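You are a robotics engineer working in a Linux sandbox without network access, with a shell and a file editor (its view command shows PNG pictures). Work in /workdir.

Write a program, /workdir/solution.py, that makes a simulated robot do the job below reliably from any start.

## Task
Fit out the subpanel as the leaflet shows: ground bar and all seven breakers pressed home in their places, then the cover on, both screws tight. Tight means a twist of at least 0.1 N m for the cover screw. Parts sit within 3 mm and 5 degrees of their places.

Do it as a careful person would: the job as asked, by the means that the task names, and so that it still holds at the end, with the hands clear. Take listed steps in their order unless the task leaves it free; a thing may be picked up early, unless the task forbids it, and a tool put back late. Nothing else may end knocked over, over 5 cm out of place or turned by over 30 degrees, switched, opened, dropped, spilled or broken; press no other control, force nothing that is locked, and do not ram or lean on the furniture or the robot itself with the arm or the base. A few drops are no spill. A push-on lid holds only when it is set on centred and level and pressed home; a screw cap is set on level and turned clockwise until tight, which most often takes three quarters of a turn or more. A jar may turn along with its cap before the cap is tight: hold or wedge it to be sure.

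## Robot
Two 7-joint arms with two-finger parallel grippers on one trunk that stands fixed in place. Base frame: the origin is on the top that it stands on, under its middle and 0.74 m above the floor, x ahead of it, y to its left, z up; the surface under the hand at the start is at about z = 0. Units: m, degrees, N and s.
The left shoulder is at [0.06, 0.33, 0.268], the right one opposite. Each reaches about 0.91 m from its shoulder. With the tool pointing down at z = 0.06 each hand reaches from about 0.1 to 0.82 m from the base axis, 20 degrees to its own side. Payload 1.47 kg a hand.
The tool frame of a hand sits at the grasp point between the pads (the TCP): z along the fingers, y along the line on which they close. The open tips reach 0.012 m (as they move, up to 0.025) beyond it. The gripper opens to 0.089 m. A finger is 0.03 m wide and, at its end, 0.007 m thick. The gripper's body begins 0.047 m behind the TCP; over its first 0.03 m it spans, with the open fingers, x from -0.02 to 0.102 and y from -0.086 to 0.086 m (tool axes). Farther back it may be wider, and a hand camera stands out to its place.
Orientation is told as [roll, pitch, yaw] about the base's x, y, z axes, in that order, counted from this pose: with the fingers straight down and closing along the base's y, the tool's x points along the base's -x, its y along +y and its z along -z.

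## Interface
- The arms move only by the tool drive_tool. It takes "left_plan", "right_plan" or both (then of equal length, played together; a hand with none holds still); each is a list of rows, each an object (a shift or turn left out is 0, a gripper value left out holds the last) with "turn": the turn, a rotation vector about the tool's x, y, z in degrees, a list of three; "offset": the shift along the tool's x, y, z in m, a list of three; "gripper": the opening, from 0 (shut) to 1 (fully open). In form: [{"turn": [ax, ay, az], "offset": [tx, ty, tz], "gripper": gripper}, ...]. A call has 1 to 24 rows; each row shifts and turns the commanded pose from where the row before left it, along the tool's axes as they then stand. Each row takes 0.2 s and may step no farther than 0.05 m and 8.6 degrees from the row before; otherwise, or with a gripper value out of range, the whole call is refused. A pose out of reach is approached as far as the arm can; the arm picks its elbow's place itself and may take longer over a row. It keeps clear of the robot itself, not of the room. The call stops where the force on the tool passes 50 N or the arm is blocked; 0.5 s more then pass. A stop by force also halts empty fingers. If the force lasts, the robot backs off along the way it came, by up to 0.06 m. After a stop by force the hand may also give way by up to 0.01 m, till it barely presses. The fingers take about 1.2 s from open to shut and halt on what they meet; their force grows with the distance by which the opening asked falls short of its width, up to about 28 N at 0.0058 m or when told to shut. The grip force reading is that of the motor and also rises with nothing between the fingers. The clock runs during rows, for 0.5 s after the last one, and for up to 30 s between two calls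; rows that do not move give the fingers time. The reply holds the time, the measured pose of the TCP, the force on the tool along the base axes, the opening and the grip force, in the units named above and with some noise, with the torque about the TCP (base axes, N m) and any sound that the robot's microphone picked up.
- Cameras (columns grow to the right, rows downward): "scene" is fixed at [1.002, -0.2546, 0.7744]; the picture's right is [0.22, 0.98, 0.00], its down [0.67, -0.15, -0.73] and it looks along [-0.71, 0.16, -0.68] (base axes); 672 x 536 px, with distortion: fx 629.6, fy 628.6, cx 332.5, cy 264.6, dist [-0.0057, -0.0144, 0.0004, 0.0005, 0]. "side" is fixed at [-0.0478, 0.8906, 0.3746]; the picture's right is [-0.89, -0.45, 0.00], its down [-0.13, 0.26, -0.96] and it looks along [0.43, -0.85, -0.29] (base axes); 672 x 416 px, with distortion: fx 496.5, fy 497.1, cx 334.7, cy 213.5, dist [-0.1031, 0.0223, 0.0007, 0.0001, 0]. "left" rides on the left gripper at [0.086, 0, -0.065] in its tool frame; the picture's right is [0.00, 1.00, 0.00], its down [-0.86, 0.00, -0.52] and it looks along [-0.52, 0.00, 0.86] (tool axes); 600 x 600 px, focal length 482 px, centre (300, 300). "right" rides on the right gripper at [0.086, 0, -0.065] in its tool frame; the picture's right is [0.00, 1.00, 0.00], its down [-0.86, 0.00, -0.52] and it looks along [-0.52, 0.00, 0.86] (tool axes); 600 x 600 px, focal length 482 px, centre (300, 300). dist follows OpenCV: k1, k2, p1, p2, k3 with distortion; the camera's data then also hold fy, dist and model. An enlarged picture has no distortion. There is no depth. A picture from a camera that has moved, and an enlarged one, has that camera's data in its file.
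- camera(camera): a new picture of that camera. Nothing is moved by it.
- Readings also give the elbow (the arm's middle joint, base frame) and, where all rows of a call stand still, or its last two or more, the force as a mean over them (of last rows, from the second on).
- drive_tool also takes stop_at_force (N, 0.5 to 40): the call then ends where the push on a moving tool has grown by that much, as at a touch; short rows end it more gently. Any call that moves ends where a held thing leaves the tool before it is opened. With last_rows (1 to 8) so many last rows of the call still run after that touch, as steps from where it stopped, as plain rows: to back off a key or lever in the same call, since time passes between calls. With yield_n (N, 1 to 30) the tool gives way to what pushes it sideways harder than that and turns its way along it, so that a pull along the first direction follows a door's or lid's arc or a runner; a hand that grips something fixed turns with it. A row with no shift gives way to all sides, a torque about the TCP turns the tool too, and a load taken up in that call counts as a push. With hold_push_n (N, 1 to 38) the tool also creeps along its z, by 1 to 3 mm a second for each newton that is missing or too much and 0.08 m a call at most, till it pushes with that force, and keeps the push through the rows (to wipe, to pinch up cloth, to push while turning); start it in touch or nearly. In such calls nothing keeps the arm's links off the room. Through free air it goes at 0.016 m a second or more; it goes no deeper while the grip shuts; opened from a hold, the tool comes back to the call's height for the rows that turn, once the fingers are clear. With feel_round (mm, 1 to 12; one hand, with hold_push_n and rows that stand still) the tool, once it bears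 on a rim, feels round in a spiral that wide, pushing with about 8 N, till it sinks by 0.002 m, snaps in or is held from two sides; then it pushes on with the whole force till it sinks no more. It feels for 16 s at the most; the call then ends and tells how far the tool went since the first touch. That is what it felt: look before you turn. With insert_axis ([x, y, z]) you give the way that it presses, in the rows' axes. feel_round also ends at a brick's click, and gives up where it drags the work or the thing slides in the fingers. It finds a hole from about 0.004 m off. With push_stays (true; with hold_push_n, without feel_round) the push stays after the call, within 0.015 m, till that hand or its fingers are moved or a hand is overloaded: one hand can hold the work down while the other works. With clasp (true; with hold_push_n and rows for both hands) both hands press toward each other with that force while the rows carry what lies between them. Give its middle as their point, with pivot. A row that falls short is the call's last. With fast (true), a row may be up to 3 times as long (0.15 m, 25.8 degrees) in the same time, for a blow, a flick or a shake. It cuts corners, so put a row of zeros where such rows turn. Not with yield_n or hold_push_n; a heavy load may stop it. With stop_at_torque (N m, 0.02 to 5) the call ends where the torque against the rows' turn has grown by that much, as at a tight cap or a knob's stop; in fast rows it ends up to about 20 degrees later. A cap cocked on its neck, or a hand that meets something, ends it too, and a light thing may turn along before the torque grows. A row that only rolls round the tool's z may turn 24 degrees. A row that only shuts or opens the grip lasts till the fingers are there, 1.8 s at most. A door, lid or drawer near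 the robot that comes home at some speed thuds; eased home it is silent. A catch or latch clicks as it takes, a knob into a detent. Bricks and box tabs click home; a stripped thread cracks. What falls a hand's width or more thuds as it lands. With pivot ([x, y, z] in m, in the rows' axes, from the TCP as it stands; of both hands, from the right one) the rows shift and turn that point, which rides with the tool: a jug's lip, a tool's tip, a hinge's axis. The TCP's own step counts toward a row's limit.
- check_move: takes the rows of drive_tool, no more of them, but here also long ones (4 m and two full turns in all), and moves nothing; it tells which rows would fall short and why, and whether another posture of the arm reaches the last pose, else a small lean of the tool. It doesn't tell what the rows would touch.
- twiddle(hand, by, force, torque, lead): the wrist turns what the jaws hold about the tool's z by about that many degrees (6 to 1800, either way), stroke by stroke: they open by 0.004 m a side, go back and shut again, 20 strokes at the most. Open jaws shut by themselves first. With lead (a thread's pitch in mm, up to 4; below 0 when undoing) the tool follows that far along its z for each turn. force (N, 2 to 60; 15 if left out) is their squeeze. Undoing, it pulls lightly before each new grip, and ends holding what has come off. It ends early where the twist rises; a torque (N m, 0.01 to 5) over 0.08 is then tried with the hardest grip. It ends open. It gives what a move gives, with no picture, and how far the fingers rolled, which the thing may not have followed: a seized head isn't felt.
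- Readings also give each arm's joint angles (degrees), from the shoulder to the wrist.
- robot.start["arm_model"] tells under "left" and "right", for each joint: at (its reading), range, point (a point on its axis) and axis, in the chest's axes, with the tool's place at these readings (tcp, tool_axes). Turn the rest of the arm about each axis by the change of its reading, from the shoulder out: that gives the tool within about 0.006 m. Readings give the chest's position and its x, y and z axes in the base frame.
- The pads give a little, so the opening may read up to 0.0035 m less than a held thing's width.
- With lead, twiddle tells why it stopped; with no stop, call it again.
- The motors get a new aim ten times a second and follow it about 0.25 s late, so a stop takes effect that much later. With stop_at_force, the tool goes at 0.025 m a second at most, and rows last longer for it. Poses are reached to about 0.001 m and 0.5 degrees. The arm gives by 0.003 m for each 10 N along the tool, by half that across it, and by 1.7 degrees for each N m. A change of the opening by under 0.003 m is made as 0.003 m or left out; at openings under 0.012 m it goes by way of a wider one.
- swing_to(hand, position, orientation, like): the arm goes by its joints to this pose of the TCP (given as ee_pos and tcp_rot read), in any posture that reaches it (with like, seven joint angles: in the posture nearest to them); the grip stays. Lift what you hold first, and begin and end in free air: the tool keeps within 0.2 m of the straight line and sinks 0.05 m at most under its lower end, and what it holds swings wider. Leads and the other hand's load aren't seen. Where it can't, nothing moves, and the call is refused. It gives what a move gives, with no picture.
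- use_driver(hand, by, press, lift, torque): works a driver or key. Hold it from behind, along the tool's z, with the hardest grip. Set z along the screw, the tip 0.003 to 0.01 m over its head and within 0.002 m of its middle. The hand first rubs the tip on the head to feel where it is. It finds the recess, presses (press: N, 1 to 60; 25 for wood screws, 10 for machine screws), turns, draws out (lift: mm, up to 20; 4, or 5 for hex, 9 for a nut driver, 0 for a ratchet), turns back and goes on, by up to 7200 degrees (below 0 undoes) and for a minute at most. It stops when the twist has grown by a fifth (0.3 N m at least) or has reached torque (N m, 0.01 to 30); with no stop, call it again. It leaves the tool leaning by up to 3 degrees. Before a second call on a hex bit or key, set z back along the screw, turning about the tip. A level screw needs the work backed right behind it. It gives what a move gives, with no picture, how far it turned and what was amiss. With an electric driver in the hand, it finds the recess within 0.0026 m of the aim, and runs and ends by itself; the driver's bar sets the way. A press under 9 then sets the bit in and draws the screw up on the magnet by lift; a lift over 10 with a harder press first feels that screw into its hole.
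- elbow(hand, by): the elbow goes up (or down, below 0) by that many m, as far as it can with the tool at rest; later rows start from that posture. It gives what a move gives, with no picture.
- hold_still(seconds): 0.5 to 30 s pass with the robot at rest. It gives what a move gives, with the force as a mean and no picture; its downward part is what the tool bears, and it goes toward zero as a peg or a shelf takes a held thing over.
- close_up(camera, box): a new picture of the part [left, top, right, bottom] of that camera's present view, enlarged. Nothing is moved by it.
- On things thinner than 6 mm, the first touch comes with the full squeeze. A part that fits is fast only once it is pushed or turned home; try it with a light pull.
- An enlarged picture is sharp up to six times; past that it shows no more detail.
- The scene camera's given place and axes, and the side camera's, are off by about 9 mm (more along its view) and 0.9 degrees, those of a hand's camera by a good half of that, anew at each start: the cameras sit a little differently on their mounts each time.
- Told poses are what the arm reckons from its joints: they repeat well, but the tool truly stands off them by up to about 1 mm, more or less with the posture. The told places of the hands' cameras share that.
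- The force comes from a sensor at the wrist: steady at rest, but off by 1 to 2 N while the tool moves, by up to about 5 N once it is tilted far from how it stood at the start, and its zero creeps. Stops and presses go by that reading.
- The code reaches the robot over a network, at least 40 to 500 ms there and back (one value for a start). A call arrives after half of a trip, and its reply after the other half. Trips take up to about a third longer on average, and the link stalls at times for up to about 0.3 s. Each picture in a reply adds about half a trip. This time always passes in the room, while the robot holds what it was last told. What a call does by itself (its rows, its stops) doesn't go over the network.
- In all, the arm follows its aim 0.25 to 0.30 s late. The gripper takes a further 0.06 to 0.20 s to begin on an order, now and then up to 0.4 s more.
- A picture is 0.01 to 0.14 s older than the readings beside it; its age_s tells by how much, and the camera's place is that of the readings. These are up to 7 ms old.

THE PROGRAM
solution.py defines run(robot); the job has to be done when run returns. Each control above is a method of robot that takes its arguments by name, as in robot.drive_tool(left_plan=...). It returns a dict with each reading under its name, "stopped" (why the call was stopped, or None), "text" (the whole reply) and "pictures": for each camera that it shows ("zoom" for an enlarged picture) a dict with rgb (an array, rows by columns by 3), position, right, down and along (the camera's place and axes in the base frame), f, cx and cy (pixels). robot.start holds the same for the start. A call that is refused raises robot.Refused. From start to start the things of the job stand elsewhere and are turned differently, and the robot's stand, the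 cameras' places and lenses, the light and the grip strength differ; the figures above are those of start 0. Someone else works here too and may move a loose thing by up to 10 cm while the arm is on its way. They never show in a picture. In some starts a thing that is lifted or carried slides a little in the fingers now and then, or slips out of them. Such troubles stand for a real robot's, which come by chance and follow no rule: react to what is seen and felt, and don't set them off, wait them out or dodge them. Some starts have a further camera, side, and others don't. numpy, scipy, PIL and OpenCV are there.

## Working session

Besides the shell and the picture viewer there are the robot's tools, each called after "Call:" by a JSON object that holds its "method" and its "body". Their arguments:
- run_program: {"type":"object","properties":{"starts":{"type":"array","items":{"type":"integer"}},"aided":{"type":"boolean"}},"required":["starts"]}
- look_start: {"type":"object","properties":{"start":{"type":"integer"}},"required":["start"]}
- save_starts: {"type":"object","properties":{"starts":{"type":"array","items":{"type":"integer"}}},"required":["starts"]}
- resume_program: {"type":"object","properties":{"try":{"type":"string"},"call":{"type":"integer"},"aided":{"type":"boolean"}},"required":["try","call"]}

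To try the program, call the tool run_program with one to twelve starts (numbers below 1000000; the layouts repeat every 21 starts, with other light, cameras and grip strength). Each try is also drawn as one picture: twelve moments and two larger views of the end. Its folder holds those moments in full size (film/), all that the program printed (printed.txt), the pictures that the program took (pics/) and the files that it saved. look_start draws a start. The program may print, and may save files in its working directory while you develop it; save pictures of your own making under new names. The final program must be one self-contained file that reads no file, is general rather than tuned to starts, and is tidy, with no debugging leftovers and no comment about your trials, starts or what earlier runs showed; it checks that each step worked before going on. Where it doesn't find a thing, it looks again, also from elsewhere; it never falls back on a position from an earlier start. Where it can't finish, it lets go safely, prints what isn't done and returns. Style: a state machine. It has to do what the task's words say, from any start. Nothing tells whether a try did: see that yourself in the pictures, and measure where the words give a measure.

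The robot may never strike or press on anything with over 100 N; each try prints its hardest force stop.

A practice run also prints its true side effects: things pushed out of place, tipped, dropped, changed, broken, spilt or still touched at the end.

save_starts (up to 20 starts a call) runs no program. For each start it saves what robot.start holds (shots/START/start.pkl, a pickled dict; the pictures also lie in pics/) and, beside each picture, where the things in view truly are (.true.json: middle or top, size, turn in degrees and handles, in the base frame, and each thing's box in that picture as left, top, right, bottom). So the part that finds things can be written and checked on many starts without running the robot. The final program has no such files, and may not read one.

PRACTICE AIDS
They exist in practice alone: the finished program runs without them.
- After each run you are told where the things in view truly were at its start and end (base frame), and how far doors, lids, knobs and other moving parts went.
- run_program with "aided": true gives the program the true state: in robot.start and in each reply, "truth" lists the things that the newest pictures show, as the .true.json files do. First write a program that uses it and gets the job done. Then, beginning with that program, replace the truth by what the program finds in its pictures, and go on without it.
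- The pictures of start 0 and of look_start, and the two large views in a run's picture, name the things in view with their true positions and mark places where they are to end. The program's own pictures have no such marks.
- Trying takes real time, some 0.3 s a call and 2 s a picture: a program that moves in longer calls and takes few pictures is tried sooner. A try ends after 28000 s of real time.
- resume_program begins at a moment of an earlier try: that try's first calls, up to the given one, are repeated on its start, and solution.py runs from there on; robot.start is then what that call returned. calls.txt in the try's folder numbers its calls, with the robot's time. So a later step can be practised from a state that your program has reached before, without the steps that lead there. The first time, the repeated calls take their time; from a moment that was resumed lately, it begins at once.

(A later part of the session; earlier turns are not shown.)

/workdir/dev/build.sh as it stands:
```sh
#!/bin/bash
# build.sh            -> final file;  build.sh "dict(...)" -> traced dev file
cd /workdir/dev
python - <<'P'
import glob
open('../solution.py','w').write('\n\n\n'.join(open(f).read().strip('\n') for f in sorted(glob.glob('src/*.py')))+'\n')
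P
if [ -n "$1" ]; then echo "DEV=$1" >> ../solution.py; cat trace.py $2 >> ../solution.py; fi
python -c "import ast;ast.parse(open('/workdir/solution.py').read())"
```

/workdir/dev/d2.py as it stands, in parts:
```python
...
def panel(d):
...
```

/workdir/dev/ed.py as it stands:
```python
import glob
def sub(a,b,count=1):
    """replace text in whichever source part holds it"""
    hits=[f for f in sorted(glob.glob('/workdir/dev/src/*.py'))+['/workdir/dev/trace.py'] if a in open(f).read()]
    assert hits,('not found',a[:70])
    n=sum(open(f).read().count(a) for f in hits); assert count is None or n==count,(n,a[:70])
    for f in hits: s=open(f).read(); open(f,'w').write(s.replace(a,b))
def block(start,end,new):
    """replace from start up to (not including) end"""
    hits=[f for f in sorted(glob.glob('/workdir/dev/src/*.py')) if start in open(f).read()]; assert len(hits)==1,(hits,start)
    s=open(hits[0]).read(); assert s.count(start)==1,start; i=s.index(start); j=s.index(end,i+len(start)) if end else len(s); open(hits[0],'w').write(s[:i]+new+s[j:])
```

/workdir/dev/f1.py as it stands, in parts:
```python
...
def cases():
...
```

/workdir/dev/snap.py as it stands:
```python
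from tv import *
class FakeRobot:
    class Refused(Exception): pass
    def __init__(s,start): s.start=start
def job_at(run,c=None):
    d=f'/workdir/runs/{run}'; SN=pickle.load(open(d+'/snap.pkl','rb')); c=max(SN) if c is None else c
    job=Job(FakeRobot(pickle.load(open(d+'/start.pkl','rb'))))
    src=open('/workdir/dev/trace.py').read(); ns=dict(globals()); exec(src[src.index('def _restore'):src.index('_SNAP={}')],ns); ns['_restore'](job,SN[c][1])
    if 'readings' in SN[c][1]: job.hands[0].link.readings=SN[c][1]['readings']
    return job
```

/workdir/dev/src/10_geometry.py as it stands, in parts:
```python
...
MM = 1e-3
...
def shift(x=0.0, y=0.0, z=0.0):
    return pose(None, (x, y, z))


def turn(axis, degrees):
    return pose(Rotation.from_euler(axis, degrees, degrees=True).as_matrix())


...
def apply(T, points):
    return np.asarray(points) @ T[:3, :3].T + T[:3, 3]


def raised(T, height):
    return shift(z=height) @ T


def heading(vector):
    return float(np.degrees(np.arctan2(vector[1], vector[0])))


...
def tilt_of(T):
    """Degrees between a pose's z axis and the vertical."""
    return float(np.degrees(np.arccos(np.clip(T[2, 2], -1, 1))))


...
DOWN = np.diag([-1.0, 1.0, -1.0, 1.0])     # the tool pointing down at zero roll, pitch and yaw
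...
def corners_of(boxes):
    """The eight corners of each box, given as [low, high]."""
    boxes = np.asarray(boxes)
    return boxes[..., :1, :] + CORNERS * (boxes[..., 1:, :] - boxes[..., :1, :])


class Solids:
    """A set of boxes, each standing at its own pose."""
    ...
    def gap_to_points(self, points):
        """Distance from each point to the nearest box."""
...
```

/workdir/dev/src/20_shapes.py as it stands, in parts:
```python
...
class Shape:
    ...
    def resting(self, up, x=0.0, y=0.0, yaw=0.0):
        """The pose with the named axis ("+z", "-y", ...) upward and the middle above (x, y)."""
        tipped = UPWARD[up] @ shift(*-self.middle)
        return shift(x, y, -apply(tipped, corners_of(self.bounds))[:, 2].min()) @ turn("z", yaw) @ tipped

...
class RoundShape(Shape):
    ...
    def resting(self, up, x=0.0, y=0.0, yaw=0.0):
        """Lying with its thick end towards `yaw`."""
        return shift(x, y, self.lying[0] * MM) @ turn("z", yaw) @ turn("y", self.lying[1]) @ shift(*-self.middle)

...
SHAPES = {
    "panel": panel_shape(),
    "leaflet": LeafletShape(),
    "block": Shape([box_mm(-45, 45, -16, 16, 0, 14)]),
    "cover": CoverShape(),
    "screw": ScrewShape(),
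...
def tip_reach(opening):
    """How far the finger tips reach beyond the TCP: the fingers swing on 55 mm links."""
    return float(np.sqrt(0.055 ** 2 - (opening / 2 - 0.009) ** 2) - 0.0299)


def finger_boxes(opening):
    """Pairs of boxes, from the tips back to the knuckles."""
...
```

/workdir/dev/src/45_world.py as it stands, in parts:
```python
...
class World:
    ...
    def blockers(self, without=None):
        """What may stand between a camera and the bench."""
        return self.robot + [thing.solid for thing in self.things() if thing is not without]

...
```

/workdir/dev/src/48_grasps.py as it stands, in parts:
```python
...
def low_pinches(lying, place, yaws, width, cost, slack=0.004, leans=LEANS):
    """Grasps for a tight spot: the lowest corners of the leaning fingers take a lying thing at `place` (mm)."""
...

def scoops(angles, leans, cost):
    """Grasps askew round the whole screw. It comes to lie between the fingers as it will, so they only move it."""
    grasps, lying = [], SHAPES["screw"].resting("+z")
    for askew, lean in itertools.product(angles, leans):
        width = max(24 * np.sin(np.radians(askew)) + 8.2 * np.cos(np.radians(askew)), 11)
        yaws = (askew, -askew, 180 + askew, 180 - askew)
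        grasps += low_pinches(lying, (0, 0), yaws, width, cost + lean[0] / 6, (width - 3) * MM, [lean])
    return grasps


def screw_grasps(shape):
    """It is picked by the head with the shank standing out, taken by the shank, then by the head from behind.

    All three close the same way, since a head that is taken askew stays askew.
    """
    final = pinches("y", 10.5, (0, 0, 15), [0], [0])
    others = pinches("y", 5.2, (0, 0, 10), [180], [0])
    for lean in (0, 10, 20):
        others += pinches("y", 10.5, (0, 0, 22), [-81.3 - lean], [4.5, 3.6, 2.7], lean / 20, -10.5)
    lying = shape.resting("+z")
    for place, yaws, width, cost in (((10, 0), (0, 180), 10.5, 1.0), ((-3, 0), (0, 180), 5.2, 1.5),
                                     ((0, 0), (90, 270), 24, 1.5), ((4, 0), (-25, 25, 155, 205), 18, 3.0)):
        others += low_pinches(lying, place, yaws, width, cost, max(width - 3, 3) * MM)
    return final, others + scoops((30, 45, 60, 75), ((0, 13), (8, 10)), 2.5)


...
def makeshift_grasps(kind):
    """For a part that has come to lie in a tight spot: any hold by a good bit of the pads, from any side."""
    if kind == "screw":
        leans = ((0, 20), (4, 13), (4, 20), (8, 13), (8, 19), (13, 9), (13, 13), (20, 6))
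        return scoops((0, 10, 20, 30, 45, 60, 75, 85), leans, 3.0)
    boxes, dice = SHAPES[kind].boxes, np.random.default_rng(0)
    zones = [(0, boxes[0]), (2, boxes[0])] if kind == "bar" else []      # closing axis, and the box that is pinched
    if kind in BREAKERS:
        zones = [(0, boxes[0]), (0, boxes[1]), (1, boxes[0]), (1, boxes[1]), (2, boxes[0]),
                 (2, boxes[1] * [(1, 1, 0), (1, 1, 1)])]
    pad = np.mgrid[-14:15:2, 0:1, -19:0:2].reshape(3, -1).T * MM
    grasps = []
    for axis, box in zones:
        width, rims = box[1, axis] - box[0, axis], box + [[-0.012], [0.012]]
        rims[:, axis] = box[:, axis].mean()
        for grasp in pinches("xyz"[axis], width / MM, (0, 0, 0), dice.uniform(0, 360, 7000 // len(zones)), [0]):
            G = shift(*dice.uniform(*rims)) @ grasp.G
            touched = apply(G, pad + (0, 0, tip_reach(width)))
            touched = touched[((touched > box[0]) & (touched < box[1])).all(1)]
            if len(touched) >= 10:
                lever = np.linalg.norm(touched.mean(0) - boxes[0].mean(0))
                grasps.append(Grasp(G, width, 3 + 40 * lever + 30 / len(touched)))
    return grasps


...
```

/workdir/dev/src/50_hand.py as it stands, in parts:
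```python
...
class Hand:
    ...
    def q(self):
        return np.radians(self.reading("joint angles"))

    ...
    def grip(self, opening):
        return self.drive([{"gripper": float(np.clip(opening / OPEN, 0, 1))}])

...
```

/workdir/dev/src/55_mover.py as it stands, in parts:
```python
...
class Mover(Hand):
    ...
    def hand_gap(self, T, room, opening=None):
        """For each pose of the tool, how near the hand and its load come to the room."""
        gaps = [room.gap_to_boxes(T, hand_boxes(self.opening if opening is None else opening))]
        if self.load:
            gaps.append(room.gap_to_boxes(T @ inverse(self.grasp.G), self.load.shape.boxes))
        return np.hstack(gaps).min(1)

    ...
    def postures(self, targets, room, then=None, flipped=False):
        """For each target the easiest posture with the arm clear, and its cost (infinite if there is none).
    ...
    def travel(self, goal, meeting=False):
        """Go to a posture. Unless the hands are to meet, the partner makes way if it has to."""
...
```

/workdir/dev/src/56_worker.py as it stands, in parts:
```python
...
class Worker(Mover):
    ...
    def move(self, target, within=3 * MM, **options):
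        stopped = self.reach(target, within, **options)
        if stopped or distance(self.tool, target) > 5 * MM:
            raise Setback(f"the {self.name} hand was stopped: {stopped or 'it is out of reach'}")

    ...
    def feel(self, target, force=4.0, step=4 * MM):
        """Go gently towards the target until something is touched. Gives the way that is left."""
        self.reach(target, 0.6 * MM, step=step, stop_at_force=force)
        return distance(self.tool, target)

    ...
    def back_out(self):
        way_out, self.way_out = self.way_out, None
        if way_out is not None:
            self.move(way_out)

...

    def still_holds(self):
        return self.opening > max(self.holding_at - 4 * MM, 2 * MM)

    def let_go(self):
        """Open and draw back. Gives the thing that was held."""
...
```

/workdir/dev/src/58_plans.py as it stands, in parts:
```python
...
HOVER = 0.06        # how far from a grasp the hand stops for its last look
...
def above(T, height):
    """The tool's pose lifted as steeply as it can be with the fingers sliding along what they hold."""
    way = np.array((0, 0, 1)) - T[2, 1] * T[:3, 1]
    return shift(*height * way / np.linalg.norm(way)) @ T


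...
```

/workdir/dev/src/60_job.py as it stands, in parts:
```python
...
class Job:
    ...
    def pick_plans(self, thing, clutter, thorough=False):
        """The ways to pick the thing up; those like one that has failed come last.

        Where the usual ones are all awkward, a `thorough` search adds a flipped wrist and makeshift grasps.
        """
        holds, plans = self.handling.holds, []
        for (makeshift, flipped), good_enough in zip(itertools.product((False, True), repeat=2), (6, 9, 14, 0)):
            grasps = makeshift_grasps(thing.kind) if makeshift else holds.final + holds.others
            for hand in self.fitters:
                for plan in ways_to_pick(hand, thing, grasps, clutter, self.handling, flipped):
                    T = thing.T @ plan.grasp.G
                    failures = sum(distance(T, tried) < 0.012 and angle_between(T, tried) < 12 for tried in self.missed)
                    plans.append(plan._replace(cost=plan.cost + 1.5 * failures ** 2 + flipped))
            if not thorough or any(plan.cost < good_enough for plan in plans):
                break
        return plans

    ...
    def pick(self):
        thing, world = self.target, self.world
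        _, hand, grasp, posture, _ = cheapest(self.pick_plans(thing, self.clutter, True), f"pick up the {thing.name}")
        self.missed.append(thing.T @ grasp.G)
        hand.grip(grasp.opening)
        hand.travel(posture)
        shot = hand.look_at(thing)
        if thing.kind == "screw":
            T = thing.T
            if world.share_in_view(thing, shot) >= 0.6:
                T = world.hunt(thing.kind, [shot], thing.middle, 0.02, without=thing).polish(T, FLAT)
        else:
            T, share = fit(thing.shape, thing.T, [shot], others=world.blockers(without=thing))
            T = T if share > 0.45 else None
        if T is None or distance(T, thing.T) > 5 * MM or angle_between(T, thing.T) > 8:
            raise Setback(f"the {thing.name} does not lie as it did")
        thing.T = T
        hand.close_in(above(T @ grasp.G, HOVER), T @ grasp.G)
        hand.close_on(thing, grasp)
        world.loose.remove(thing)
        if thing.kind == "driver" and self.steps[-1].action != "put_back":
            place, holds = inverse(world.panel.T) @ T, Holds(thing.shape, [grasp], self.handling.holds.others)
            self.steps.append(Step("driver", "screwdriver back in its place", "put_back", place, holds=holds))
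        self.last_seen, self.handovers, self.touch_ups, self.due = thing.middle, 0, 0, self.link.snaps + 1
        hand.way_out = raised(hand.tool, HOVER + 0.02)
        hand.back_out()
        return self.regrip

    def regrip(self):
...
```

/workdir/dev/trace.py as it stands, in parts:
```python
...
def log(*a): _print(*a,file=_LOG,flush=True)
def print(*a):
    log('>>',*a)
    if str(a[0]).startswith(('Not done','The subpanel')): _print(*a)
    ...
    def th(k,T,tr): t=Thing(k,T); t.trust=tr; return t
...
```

```bash
cd /workdir/dev; grep -n "^class Solids" -A62 src/10_geometry.py | cut -c1-135; grep -n "def heading" -A4 src/*.py; grep -n "def resting" -A10 src/20_shapes.py | head -50; sed -n '/^def dropper/,$p' trace.py | tail -32
```

```text
99:class Solids:
100-    """A set of boxes, each standing at its own pose."""
101-
102-    def __init__(self, items=()):
103-        items = [(T, box) for T, boxes in items for box in boxes]
104-        self.axes = np.array([T[:3, :3] for T, _ in items]).reshape(-1, 3, 3)
105-        self.centre = np.array([apply(T, box.mean(0)) for T, box in items]).reshape(-1, 3)
106-        self.half = np.array([(box[1] - box[0]) / 2 for _, box in items]).reshape(-1, 3)
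107-
108-    def gap_to_points(self, points):
109-        """Distance from each point to the nearest box."""
110-        if not len(self.half):
111-            return np.full(points.shape[:-1], np.inf)
112-        flat = points.reshape(-1, 3)
113-        local = flat @ self.axes - np.einsum("mi,mij->mj", self.centre, self.axes)[:, None]
114-        outside = np.maximum(np.abs(local) - self.half[:, None], 0)
115-        return np.sqrt((outside ** 2).sum(-1).min(0)).reshape(points.shape[:-1])
116-
117-    def gap_to_boxes(self, poses, boxes, enough=0.04):
118-        """Least gap, by separating axes, between these solids and `boxes` at each of `poses`."""
119-        gaps = np.full((len(poses), len(boxes)), enough)
120-        if not len(self.half):
121-            return gaps
122-        half = (boxes[:, 1] - boxes[:, 0]) / 2
123-        centre = np.einsum("nij,kj->nki", poses[:, :3, :3], boxes.mean(1)) + poses[:, None, :3, 3]
124-        local = centre.reshape(-1, 3) @ self.axes - np.einsum("mi,mij->mj", self.centre, self.axes)[:, None]
125-        rough = np.linalg.norm(np.maximum(np.abs(local) - self.half[:, None], 0), axis=-1)
126-        m, n, k = np.nonzero(rough.reshape(-1, *gaps.shape) < np.linalg.norm(half, axis=1) + enough)
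127-        if not len(m):
128-            return gaps
129-        t = local.reshape(len(self.half), *gaps.shape, 3)[m, n, k]
130-        R = self.axes[m].transpose(0, 2, 1) @ poses[n, :3, :3]
131-        size, a, b = np.abs(R), self.half[m], half[k]
132-        best = np.maximum((np.abs(t) - a - np.einsum("pij,pj->pi", size, b)).max(1),
133-                          (np.abs(np.einsum("pi,pij->pj", t, R)) - b - np.einsum("pi,pij->pj", a, size)).max(1))
134-        for i, j in itertools.product(range(3), repeat=2):
135-            i1, i2, j1, j2 = (i + 1) % 3, (i + 2) % 3, (j + 1) % 3, (j + 2) % 3
136-            apart = (np.abs(t[:, i2] * R[:, i1, j] - t[:, i1] * R[:, i2, j])
137-                     - a[:, i1] * size[:, i2, j] - a[:, i2] * size[:, i1, j]
138-                     - b[:, j1] * size[:, i, j2] - b[:, j2] * size[:, i, j1])
139-            length = np.hypot(R[:, i1, j], R[:, i2, j])
140-            best = np.maximum(best, np.where(length > 0.05, apart / np.maximum(length, 0.05), -1.0))
141-        np.minimum.at(gaps, (n, k), best)
142-        return gaps
143-
144-    def first_hit(self, eye, rays):
145-        """How many lengths of each ray lie between the eye and the first box (infinite if there is none)."""
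146-        nearest = np.full(rays.shape[:-1], np.inf)
147-        for axes, centre, half in zip(self.axes, self.centre, self.half):
148-            start, ray = (eye - centre) @ axes, rays @ axes + 1e-12
149-            a, b = (-half - start) / ray, (half - start) / ray
150-            enter, leave = np.minimum(a, b).max(-1), np.maximum(a, b).min(-1)
151-            nearest = np.where((enter < leave) & (leave > 0), np.minimum(enter, nearest), nearest)
152-        return nearest
153-
154-    def hide(self, points, eye, slack=0.0003):
155-        """Which of the points a box hides from the eye."""
156-        if not len(self.half):
157-            return np.zeros(len(points), bool)
158-        offset = np.einsum("mi,mij->mj", self.centre, self.axes)[:, None]
159-        start = points @ self.axes - offset
160-        ray = (eye - points) @ self.axes
161-        ray[np.abs(ray) < 1e-9] = 1e-9
src/10_geometry.py:61:def heading(vector):
src/10_geometry.py-62-    return float(np.degrees(np.arctan2(vector[1], vector[0])))
src/10_geometry.py-63-
src/10_geometry.py-64-
src/10_geometry.py-65-def angle_between(A, B):
77:    def resting(self, up, x=0.0, y=0.0, yaw=0.0):
78-        """The pose with the named axis ("+z", "-y", ...) upward and the middle above (x, y)."""
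79-        tipped = UPWARD[up] @ shift(*-self.middle)
80-        return shift(x, y, -apply(tipped, corners_of(self.bounds))[:, 2].min()) @ turn("z", yaw) @ tipped
81-
82-    def settled(self, T):
83-        """The resting pose nearest to this one."""
84-        def nearest(up):
85-            spin = T[:3, :3] @ self.resting(up)[:3, :3].T
86-            yaw = heading((spin[0, 0] + spin[1, 1], spin[1, 0] - spin[0, 1]))
87-            return self.resting(up, *apply(T, self.middle)[:2], yaw)
--
96:    def resting(self, up, x=0.0, y=0.0, yaw=0.0):
97-        """Lying with its thick end towards `yaw`."""
98-        return shift(x, y, self.lying[0] * MM) @ turn("z", yaw) @ turn("y", self.lying[1]) @ shift(*-self.middle)
99-
100-    def plain(self, T):
101-        return shift(*T[:3, 3]) @ turn("z", heading(T[:3, 2])) @ turn("y", tilt_of(T))
102-
103-
104-class DriverShape(RoundShape):
105-    """A shaft, and a handle that is dark between two orange ends."""
106-
--
272:    def resting(self, up, x=0.0, y=0.0, yaw=0.0):
273-        return shift(x, y) @ turn("z", yaw) @ turn("y", 29.8)
274-
275-
276-SHAPES = {
277-    "panel": panel_shape(),
278-    "leaflet": LeafletShape(),
279-    "block": Shape([box_mm(-45, 45, -16, 16, 0, 14)]),
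280-    "cover": CoverShape(),
281-    "screw": ScrewShape(),
282-    "driver": DriverShape(),
            v=go_and_see(job.fitters,target,away,**o)
            if v: calls.append(v.look().call)
        see(centre,.4)
        for y in (0,90,180,270): see(centre,.33,slants=(28,20,36),yaws=(y,y+25,y-25))
        name={'red':'red double breaker','cover':'steel cover','screw':'cover screw'}.get(th.kind,th.name)
        far=list(calls); known=[t.middle for t in W.loose]+[d['truth'] for d in drops if d['truth'] is not None]+[apply(W.panel.T@s.seat,SHAPES[s.kind].middle) for s in STEPS[:k]]
        return_truth=[np.array(t['centre']) for t in _J.get('all',[]) if t['name']==name and t['call']>first and min([np.linalg.norm(np.array(t['centre'])-m) for m in known]+[1])>.008]
        truth=min(return_truth,key=lambda p:np.linalg.norm(p-place),default=None)
        if truth is not None:
            for y in (0,120,240): see(truth,.36 if th.kind=='cover' else .22,slants=(22,10,31,0),yaws=(y,y+30,y-30))
        drops.append(dict(kind=th.kind,place=place,truth=truth,far=far,near=calls[len(far):],oncover=oncover,snap=max(_SNAP))); log('>> drop',drops[-1]); pickle.dump(drops,open('drops.pkl','wb'))
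        job.steps.pop(0); job.missed=[]; job.setbacks=0
        if len(drops)>=count or not job.steps or th.kind=='cover': raise KeyboardInterrupt
        return job.choose
    job.regrip=state
def run(robot):
    if DEV.get('resume'):
        d,c=DEV['resume']; robot.start.update({k:v for k,v in pickle.load(open(f'/workdir/runs/{d}/start.pkl','rb')).items() if k not in robot.start or k=='pictures'})
    pickle.dump(dict(robot.start),open('start.pkl','wb'))
    job=Job(robot)
    if DEV.get('resume'):
        SN=pickle.load(open(f'/workdir/runs/{d}/snap.pkl','rb')); name,snap=SN[DEV.get('snap') or max(k for k in SN if k<=c)]; _restore(job,snap); _N[0]=c
        job.find_panel=getattr(job,DEV.get('state',name))
    if DEV.get('resume') and 'todo' not in snap and not snap['steps']:
        import types; job.last_seen=job.world.panel.middle+(-.14,-.05,0)
    if DEV.get('hook'): DEV['hook'](job)
    n=int(os.getcwd().split('start')[-1].split('_')[0])
    if n in DEV.get('drop',{}): dropper(job,DEV['drop'][n])
    try: job.run()
    except KeyboardInterrupt: _print('dev stop')
    except Exception: log(traceback.format_exc()); _print('CRASH')
    finally: pickle.dump((_SHOTS,_FITS,_J.get('truth')),open('trace.pkl','wb'))
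```

```bash
cd /workdir/dev; python - <<'E'
from ed import *
block('def scoops(angles, leans, cost):','def screw_grasps','''def askew(*angles):
    return [way + side * angle for angle in angles for way in (0, 180) for side in (1, -1)]


def scoops(yaws, leans, cost):
    """Grasps askew round the whole screw. It comes to lie between the fingers as it will, so they only move it."""
    grasps, lying = [], SHAPES["screw"].resting("+z")
    for yaw, lean in itertools.product(yaws, leans):
        width = max(np.abs(turn("z", yaw)[:2, 0]) @ (8.2, 24), 11)
        grasps += low_pinches(lying, (0, 0), [yaw], width, cost + lean[0] / 6, (width - 3) * MM, [lean])
    return grasps


def wall_scoops(screw, room):
    """Scoops that are square to what the screw lies against, with the hand leaning away from that."""
    around = screw.middle + 0.01 * np.array([turn("z", yaw)[:3, 0] for yaw in range(360)])
    outward = room.gap_to_points(around).argmax() - heading(screw.T[:3, 2])
    return [grasp for aside in range(18, 29)
            for grasp in scoops([outward], [(lean, aside) for lean in (0, 2, 4, 6, 8)], aside / 4 - 2.5)]


''')
sub("scoops((30, 45, 60, 75), ((0, 13)","scoops(askew(30, 45, 60, 75), ((0, 13)")
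sub("scoops((0, 10, 20, 30, 45, 60, 75, 85), leans","scoops(askew(0, 10, 20, 30, 45, 60, 75, 85), leans")
sub('''    """The tool's pose lifted as steeply as it can be with the fingers sliding along what they hold."""
    way = np.array((0, 0, 1)) - T[2, 1] * T[:3, 1]
''','''    """The tool's pose lifted along its axis if that is steep, or else as steeply as the fingers can slide off."""
    way = -T[:3, 2] if tilt_of(T @ DOWN) < 9 else np.array((0, 0, 1)) - T[2, 1] * T[:3, 1]
''')
sub('''            grasps = makeshift_grasps(thing.kind) if makeshift else holds.final + holds.others
''','''            grasps = makeshift_grasps(thing.kind) if makeshift else holds.final + holds.others
            if makeshift and thing.kind == "screw":
                grasps = grasps + wall_scoops(thing, Solids(self.world.blockers(without=thing)))
''')
sub('''        hand.way_out = raised(hand.tool, HOVER + 0.02)
        hand.back_out()
        return self.regrip
''','''        hand.lift(self.clutter)
        return self.regrip
''')
sub('''    def still_holds(self):
''','''    def lift(self, clutter):
        """Raise the load from where it lay: straight up, or at a slant if it would graze something."""
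        room = self.room((np.eye(4), clutter), floor=-0.05)
        ways = [(turn("z", yaw) @ turn("y", slant))[:3, 2] for slant in (0, 12) for yaw in range(0, 360, 45)]
        paths = [np.array([shift(*height * way) @ self.tool for height in np.linspace(0.016, HOVER + 0.02, 9)])
                 for way in ways]
        gaps = np.array([self.hand_gap(path, room).min() for path in paths])
        self.way_out = paths[gaps.argmax() if gaps[0] < min(3 * MM, gaps.max() - MM) else 0][-1]
        self.back_out()

    def still_holds(self):
''')
E
./build.sh; python lint.py | grep -v "unused local"; cat > a10.py <<'E'
from snap import *
job=job_at('046_start128',587); th=job.target; job.missed=[]; W=job.world; wall=W.panel.T[0,3]*1000+82
for d in (0.3,2,4,7):
  for yaw in (0,30,60,82,90,97,135,180):
    ext=max(np.cos(np.radians(yaw))*12+2.5*abs(np.sin(np.radians(yaw))),-np.cos(np.radians(yaw))*12+5.5*abs(np.sin(np.radians(yaw))),-np.cos(np.radians(yaw))*8+5.5*abs(np.sin(np.radians(yaw))))
    th.T=th.shape.resting('+z',(wall+d+ext)/1000,.39,yaw)
    P=sorted(job.pick_plans(th,[],True),key=lambda p:p.cost)
    if P:
        T=th.T@P[0].grasp.G; c=apply(T,corners_of(finger_boxes(P[0].grasp.width)[:2])).reshape(-1,3)
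        print(yaw,len(P),f'c{P[0].cost:.0f} w{P[0].grasp.width*1000:.0f} l{tilt_of(T@DOWN):.0f} wall{c[:,0].min()*1000-wall:.0f}/{d+ext:.0f}',end=' | ')
    else: print(yaw,'NONE',end=' | ')
  print()
E
time python a10.py
```

```text
[]
3014 lines; longest 120
0 20 c4 w10 l0 wall18/12 | 30 106 c14 w19 l4 wall4/12 | 60 112 c14 w25 l4 wall4/8 | 82 24 c15 w25 l6 wall3/5 | 90 52 c15 w24 l4 wall4/6 | 97 84 c15 w25 l4 wall4/7 | 135 122 c13 w23 l4 wall4/13 | 180 124 c11 w5 l0 wall10/12 | 
0 20 c5 w10 l0 wall19/14 | 30 142 c13 w19 l4 wall4/14 | 60 82 c14 w25 l4 wall4/10 | 82 60 c15 w25 l4 wall3/6 | 90 84 c15 w24 l4 wall4/7 | 97 128 c14 w25 l4 wall4/9 | 135 154 c13 w23 l4 wall3/14 | 180 162 c10 w5 l0 wall12/14 | 
0 20 c5 w10 l0 wall21/16 | 30 162 c13 w19 l4 wall4/16 | 60 112 c13 w25 l4 wall4/12 | 82 116 c14 w25 l4 wall3/8 | 90 140 c14 w24 l4 wall4/10 | 97 90 c14 w25 l4 wall4/11 | 135 160 c12 w23 l4 wall4/16 | 180 170 c10 w5 l0 wall14/16 | 
0 16 c5 w10 l0 wall24/19 | 30 179 c12 w19 l2 wall7/19 | 60 154 c13 w25 l4 wall4/15 | 82 100 c14 w25 l4 wall3/11 | 90 114 c13 w24 l4 wall4/12 | 97 140 c13 w25 l4 wall4/14 | 135 170 c12 w23 l4 wall7/19 | 180 196 c10 w5 l0 wall17/19 | 
real	0m28.518s
user	0m28.482s
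sys	0m0.204s
```

```bash
cd /workdir/dev; python - <<'E'
from ed import *
sub("for aside in range(18, 29)","for aside in range(22, 29)")
sub("aside / 4 - 2.5)]","aside / 5 - 2.6)]")
E
cat > exp_wall.py <<'E'
def walltest(job,cases):
    regrip=job.regrip
    def state():
        h=job.holder; th=h.load; W=job.world
        if th.kind!='screw' or job.handovers or abs(h.grasp.width-.0105)>1e-4 or h.grasp.slack>.0041: return regrip()
        if not cases: raise KeyboardInterrupt
        n,(px,py),yaw,edge=cases.pop(0); F=W.panel.T@shift(px*MM,py*MM)@turn('z',n); F[2,3]=0; room=h.room(floor=-.05); log('>> case',n,yaw,edge)
        for d in (.03,.04,.05,.06):
            L=F@th.shape.resting('+z',d,0,yaw); T=L@h.grasp.G; q,c=h.postures([raised(T,.08)],room,[T])
            if np.isfinite(c[0]) and h.hand_gap(np.array([T,raised(T,.04),raised(T,.08)]),room,h.grasp.opening).min()>.004: break
        else: log('>> no place'); return state
        h.travel(q[0]); h.way_out=raised(T,.08); h.feel(raised(T,.004)); h.feel(raised(T,-.001),2.,.001); h.let_go(); h.grip(0)
        for way in (0,180):
            A,B=(F@shift(x+.015,0,.0015+tip_reach(0))@turn('z',way)@DOWN for x in (d+.015,edge*MM)); q,c=h.postures([raised(A,.08)],room,[A])
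            if np.isfinite(c[0]) and h.hand_gap(np.array([A,B,raised(A,.08)]),room).min()>.002:
                h.travel(q[0]); h.feel(A); h.feel(B,3.); h.feel(A); h.move(raised(A,.08)); th.T=F@th.shape.resting('+z',(edge-5)*MM,0,yaw); break
        else: log('>> no push')
        W.loose=[t for t in W.loose if t.kind!='screw']+[th]; job.setbacks=0; job.missed=[]; job.last_seen=None
        return job.examine
    job.regrip=state
E
./build.sh "dict(setbacks=8,resume=('046_start128',579),truth=['screw'],hook=lambda job:walltest(job,[(0,(82,50),90,17),(90,(40,135),90,11.5),(0,(82,-60),-90,11.5),(-90,(-40,-135),-90,11.5),(90,(-40,135),0,24.5),(90,(40,135),135,19)]))" exp_wall.py
```

```text
(no output)
```

Call:
{"method": "resume_program", "body": {"try": "046_start128", "call": 579, "aided": true}}

```text
start 128: the program ran to its end; ended at 1398 s after 60 calls; force stops 0; side effects: pb screw1 is still touched; picture: runs/050_start128/film.png
truly, at the start (base frame, m): steel cover middle [0.366, 0.033, 0.011], turned -176.0 degrees; red double breaker middle [0.46, 0.496, 0.027], turned -4.0 degrees; yellow breaker middle [0.32, 0.617, 0.013], turned -105.0 degrees; yellow breaker middle [0.47, 0.61, 0.013], turned 109.0 degrees; blue breaker middle [0.341, 0.736, 0.013], turned -164.0 degrees; green breaker middle [0.601, 0.626, 0.013], turned -147.0 degrees; yellow breaker middle [0.181, 0.699, 0.013], turned 102.0 degrees; blue breaker middle [0.025, 0.502, 0.013], turned 139.0 degrees; ground bar middle [0.459, 0.736, 0.006], turned -64.0 degrees; cover screw middle [0.526, 0.674, 0.004], turned 19.0 degrees; cover screw middle [0.138, 0.437, 0.004], turned 122.0 degrees; red handwheel middle [0.38, -0.137, 0.01], turned -90.0 degrees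; blue handwheel middle [0.45, -0.137, 0.01], turned -90.0 degrees; blue handwheel middle [0.31, -0.137, 0.01], turned -90.0 degrees; screw block middle [0.208, 0.468, 0.007], turned -90.0 degrees; red handwheel middle [0.24, -0.137, 0.01], turned -90.0 degrees
truly, at the end (base frame, m): steel cover middle [0.345, 0.34, 0.069], turned -90.0 degrees; red double breaker middle [0.345, 0.424, 0.047], turned -90.0 degrees; yellow breaker middle [0.345, 0.382, 0.047], turned -90.0 degrees; yellow breaker middle [0.345, 0.354, 0.047], turned -90.0 degrees; blue breaker middle [0.345, 0.326, 0.047], turned -90.0 degrees; green breaker middle [0.345, 0.298, 0.047], turned -90.0 degrees; yellow breaker middle [0.345, 0.27, 0.047], turned -90.0 degrees; blue breaker middle [0.345, 0.242, 0.047], turned -90.0 degrees; ground bar middle [0.283, 0.34, 0.038], turned 90.0 degrees; cover screw middle [0.306, 0.487, 0.004], turned -30.0 degrees; cover screw middle [0.138, 0.437, 0.084], turned 122.0 degrees; screw block middle [0.208, 0.468, 0.007], turned -90.0 degrees; subpanel screwdriver middle [0.217, 0.289, 0.015], turned -94.0 degrees; water manifold middle [0.331, -0.54, 0.039], turned -90.0 degrees; manifold leaflet middle [0.614, -0.54, 0.133], turned -90.0 degrees; valve cartridge middle [0.315, -0.282, 0.028], turned -90.0 degrees
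dev stop
```

```bash
cd /workdir; cut -c1-200 runs/050_start128/log.txt | grep -v "^   line\|^   fit" | head -70
```

```text
examine call 579 t 1246 cpu 2
   polish screw pics[582, 584, 586] ok [0.81, 0.56, 3.0] at [526.8 673.8   4.2] tilt 84
   TRUTH [(' screw', [0.526, 0.674, 0.004], 19.0, 81), (' screw', [0.138, 0.437, 0.004], 122.0, 81), (' block', [0.208, 0.468, 0.007], -90.0, 0)]
pick call 587 t 1261 cpu 5
   plan pick up the screw left cost 3.2 w10+14 G [-18.6   0.   35.5] r[180.  -81.3   0. ] q[-38.  29.  -0. 101.   0.  49. 100.]
   polish screw pics[590] ok [0.78, 0.55, 1.0] at [528.  673.2   4.2] tilt 81
   feel left left [-0.6  0.4  0.1] a0.0 F[-0.2 -1.2 -0.1]
   close_on left screw 10.5/10.5 at [513.1 686.4  25.9] lean 0 G [-18.6   0.   35.5] r[180.  -81.3   0. ] F[-0.3 -1.3  0. ]
>> case 0 90 17
>> no place
>> case 90 90 11.5
>> no place
>> case 0 -90 11.5
>> no place
>> case -90 -90 11.5
>> no place
>> case 90 0 24.5
   feel left left [ 0.   0.  -0.5] a0.2 F[-0.2 -0.6  0.1]
   [598] drive_tool left {'stop_at_force': 2.0} ["stopped in row 6 (left hand): the force on the tool changed by as much as was asked; the commanded pose now lies on the row's line, as far along as th
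   feel left left [-0.2 -0.4 -0.3] a0.1 F[-0.4 -0.7  0.2]
   feel left left [-0.2  0.2  0.4] a0.1 F[ 0.2 -0.6  0.3]
   feel left left [-0.4 -0.3  0.3] a0.5 F[-0.1  0.3 -0.4]
   feel left left [ 0.5 -0.2 -0.3] a0.1 F[-0.2 -0.7  0.1]
examine call 607 t 1316 cpu 7
   polish screw pics[610, 612, 614] NONE [0.28, 0.3, 3.0] at [307.  492.1   7.5] tilt 60
   polish screw pics[610, 612, 614] NONE [0.28, 0.31, 3.0] at [307.  492.1   7.4] tilt 60
   polish screw pics[610, 612, 614] NONE [0.37, 0.3, 3.0] at [307.1 490.7   7.2] tilt 54
>> Setback: the screw is not where it was seen.
recover call 614 t 1329 cpu 16
choose call 614 t 1329 cpu 16
search call 614 t 1329 cpu 17
   TRUTH [(' screw', [0.306, 0.487, 0.004], -30.0, 81), (' screw', [0.138, 0.437, 0.004], 122.0, 81), (' block', [0.208, 0.468, 0.007], -90.0, 0), ('driver', [0.217, 0.289, 0.015], -94.0, 0)]
   TRUTH [(' screw', [0.306, 0.487, 0.004], -30.0, 81), (' screw', [0.138, 0.437, 0.004], 122.0, 81), (' block', [0.208, 0.468, 0.007], -90.0, 0), ('driver', [0.217, 0.289, 0.015], -94.0, 0)]
   TRUTH [(' screw', [0.306, 0.487, 0.004], -30.0, 81), (' screw', [0.138, 0.437, 0.004], 122.0, 81), (' block', [0.208, 0.468, 0.007], -90.0, 0), ('driver', [0.217, 0.289, 0.015], -94.0, 0)]
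   polish screw pics[616, 618, 620] ok [0.76, 0.51, 3.0] at [138.4 438.3   2.9] tilt 83
examine call 620 t 1349 cpu 20
   polish screw pics[622, 624, 627] ok [1.16, 0.63, 3.0] at [138.5 437.    3.7] tilt 81
   TRUTH [(' screw', [0.306, 0.487, 0.004], -30.0, 81), (' screw', [0.138, 0.437, 0.004], 122.0, 81), (' block', [0.208, 0.468, 0.007], -90.0, 0), ('driver', [0.217, 0.289, 0.015], -94.0, 0)]
pick call 628 t 1367 cpu 25
   plan pick up the screw left cost 7.5 w10+14 G [-18.6   0.   35.5] r[180.   81.3 180. ] q[ 21. -35. -47. 166. 144. -46.   8.]
   polish screw pics[634] ok [0.88, 0.55, 1.0] at [138.5 437.2   4.2] tilt 81
   feel left left [ 0.   0.3 -0.1] a0.4 F[-0.5 -1.   0. ]
   close_on left screw 10.5/10.5 at [159.1 437.8  26.2] lean 0 G [-18.6   0.   35.5] r[180.   81.3 180. ] F[-0.1 -1.3  0.1]
>> case 90 135 19
>> no place
```

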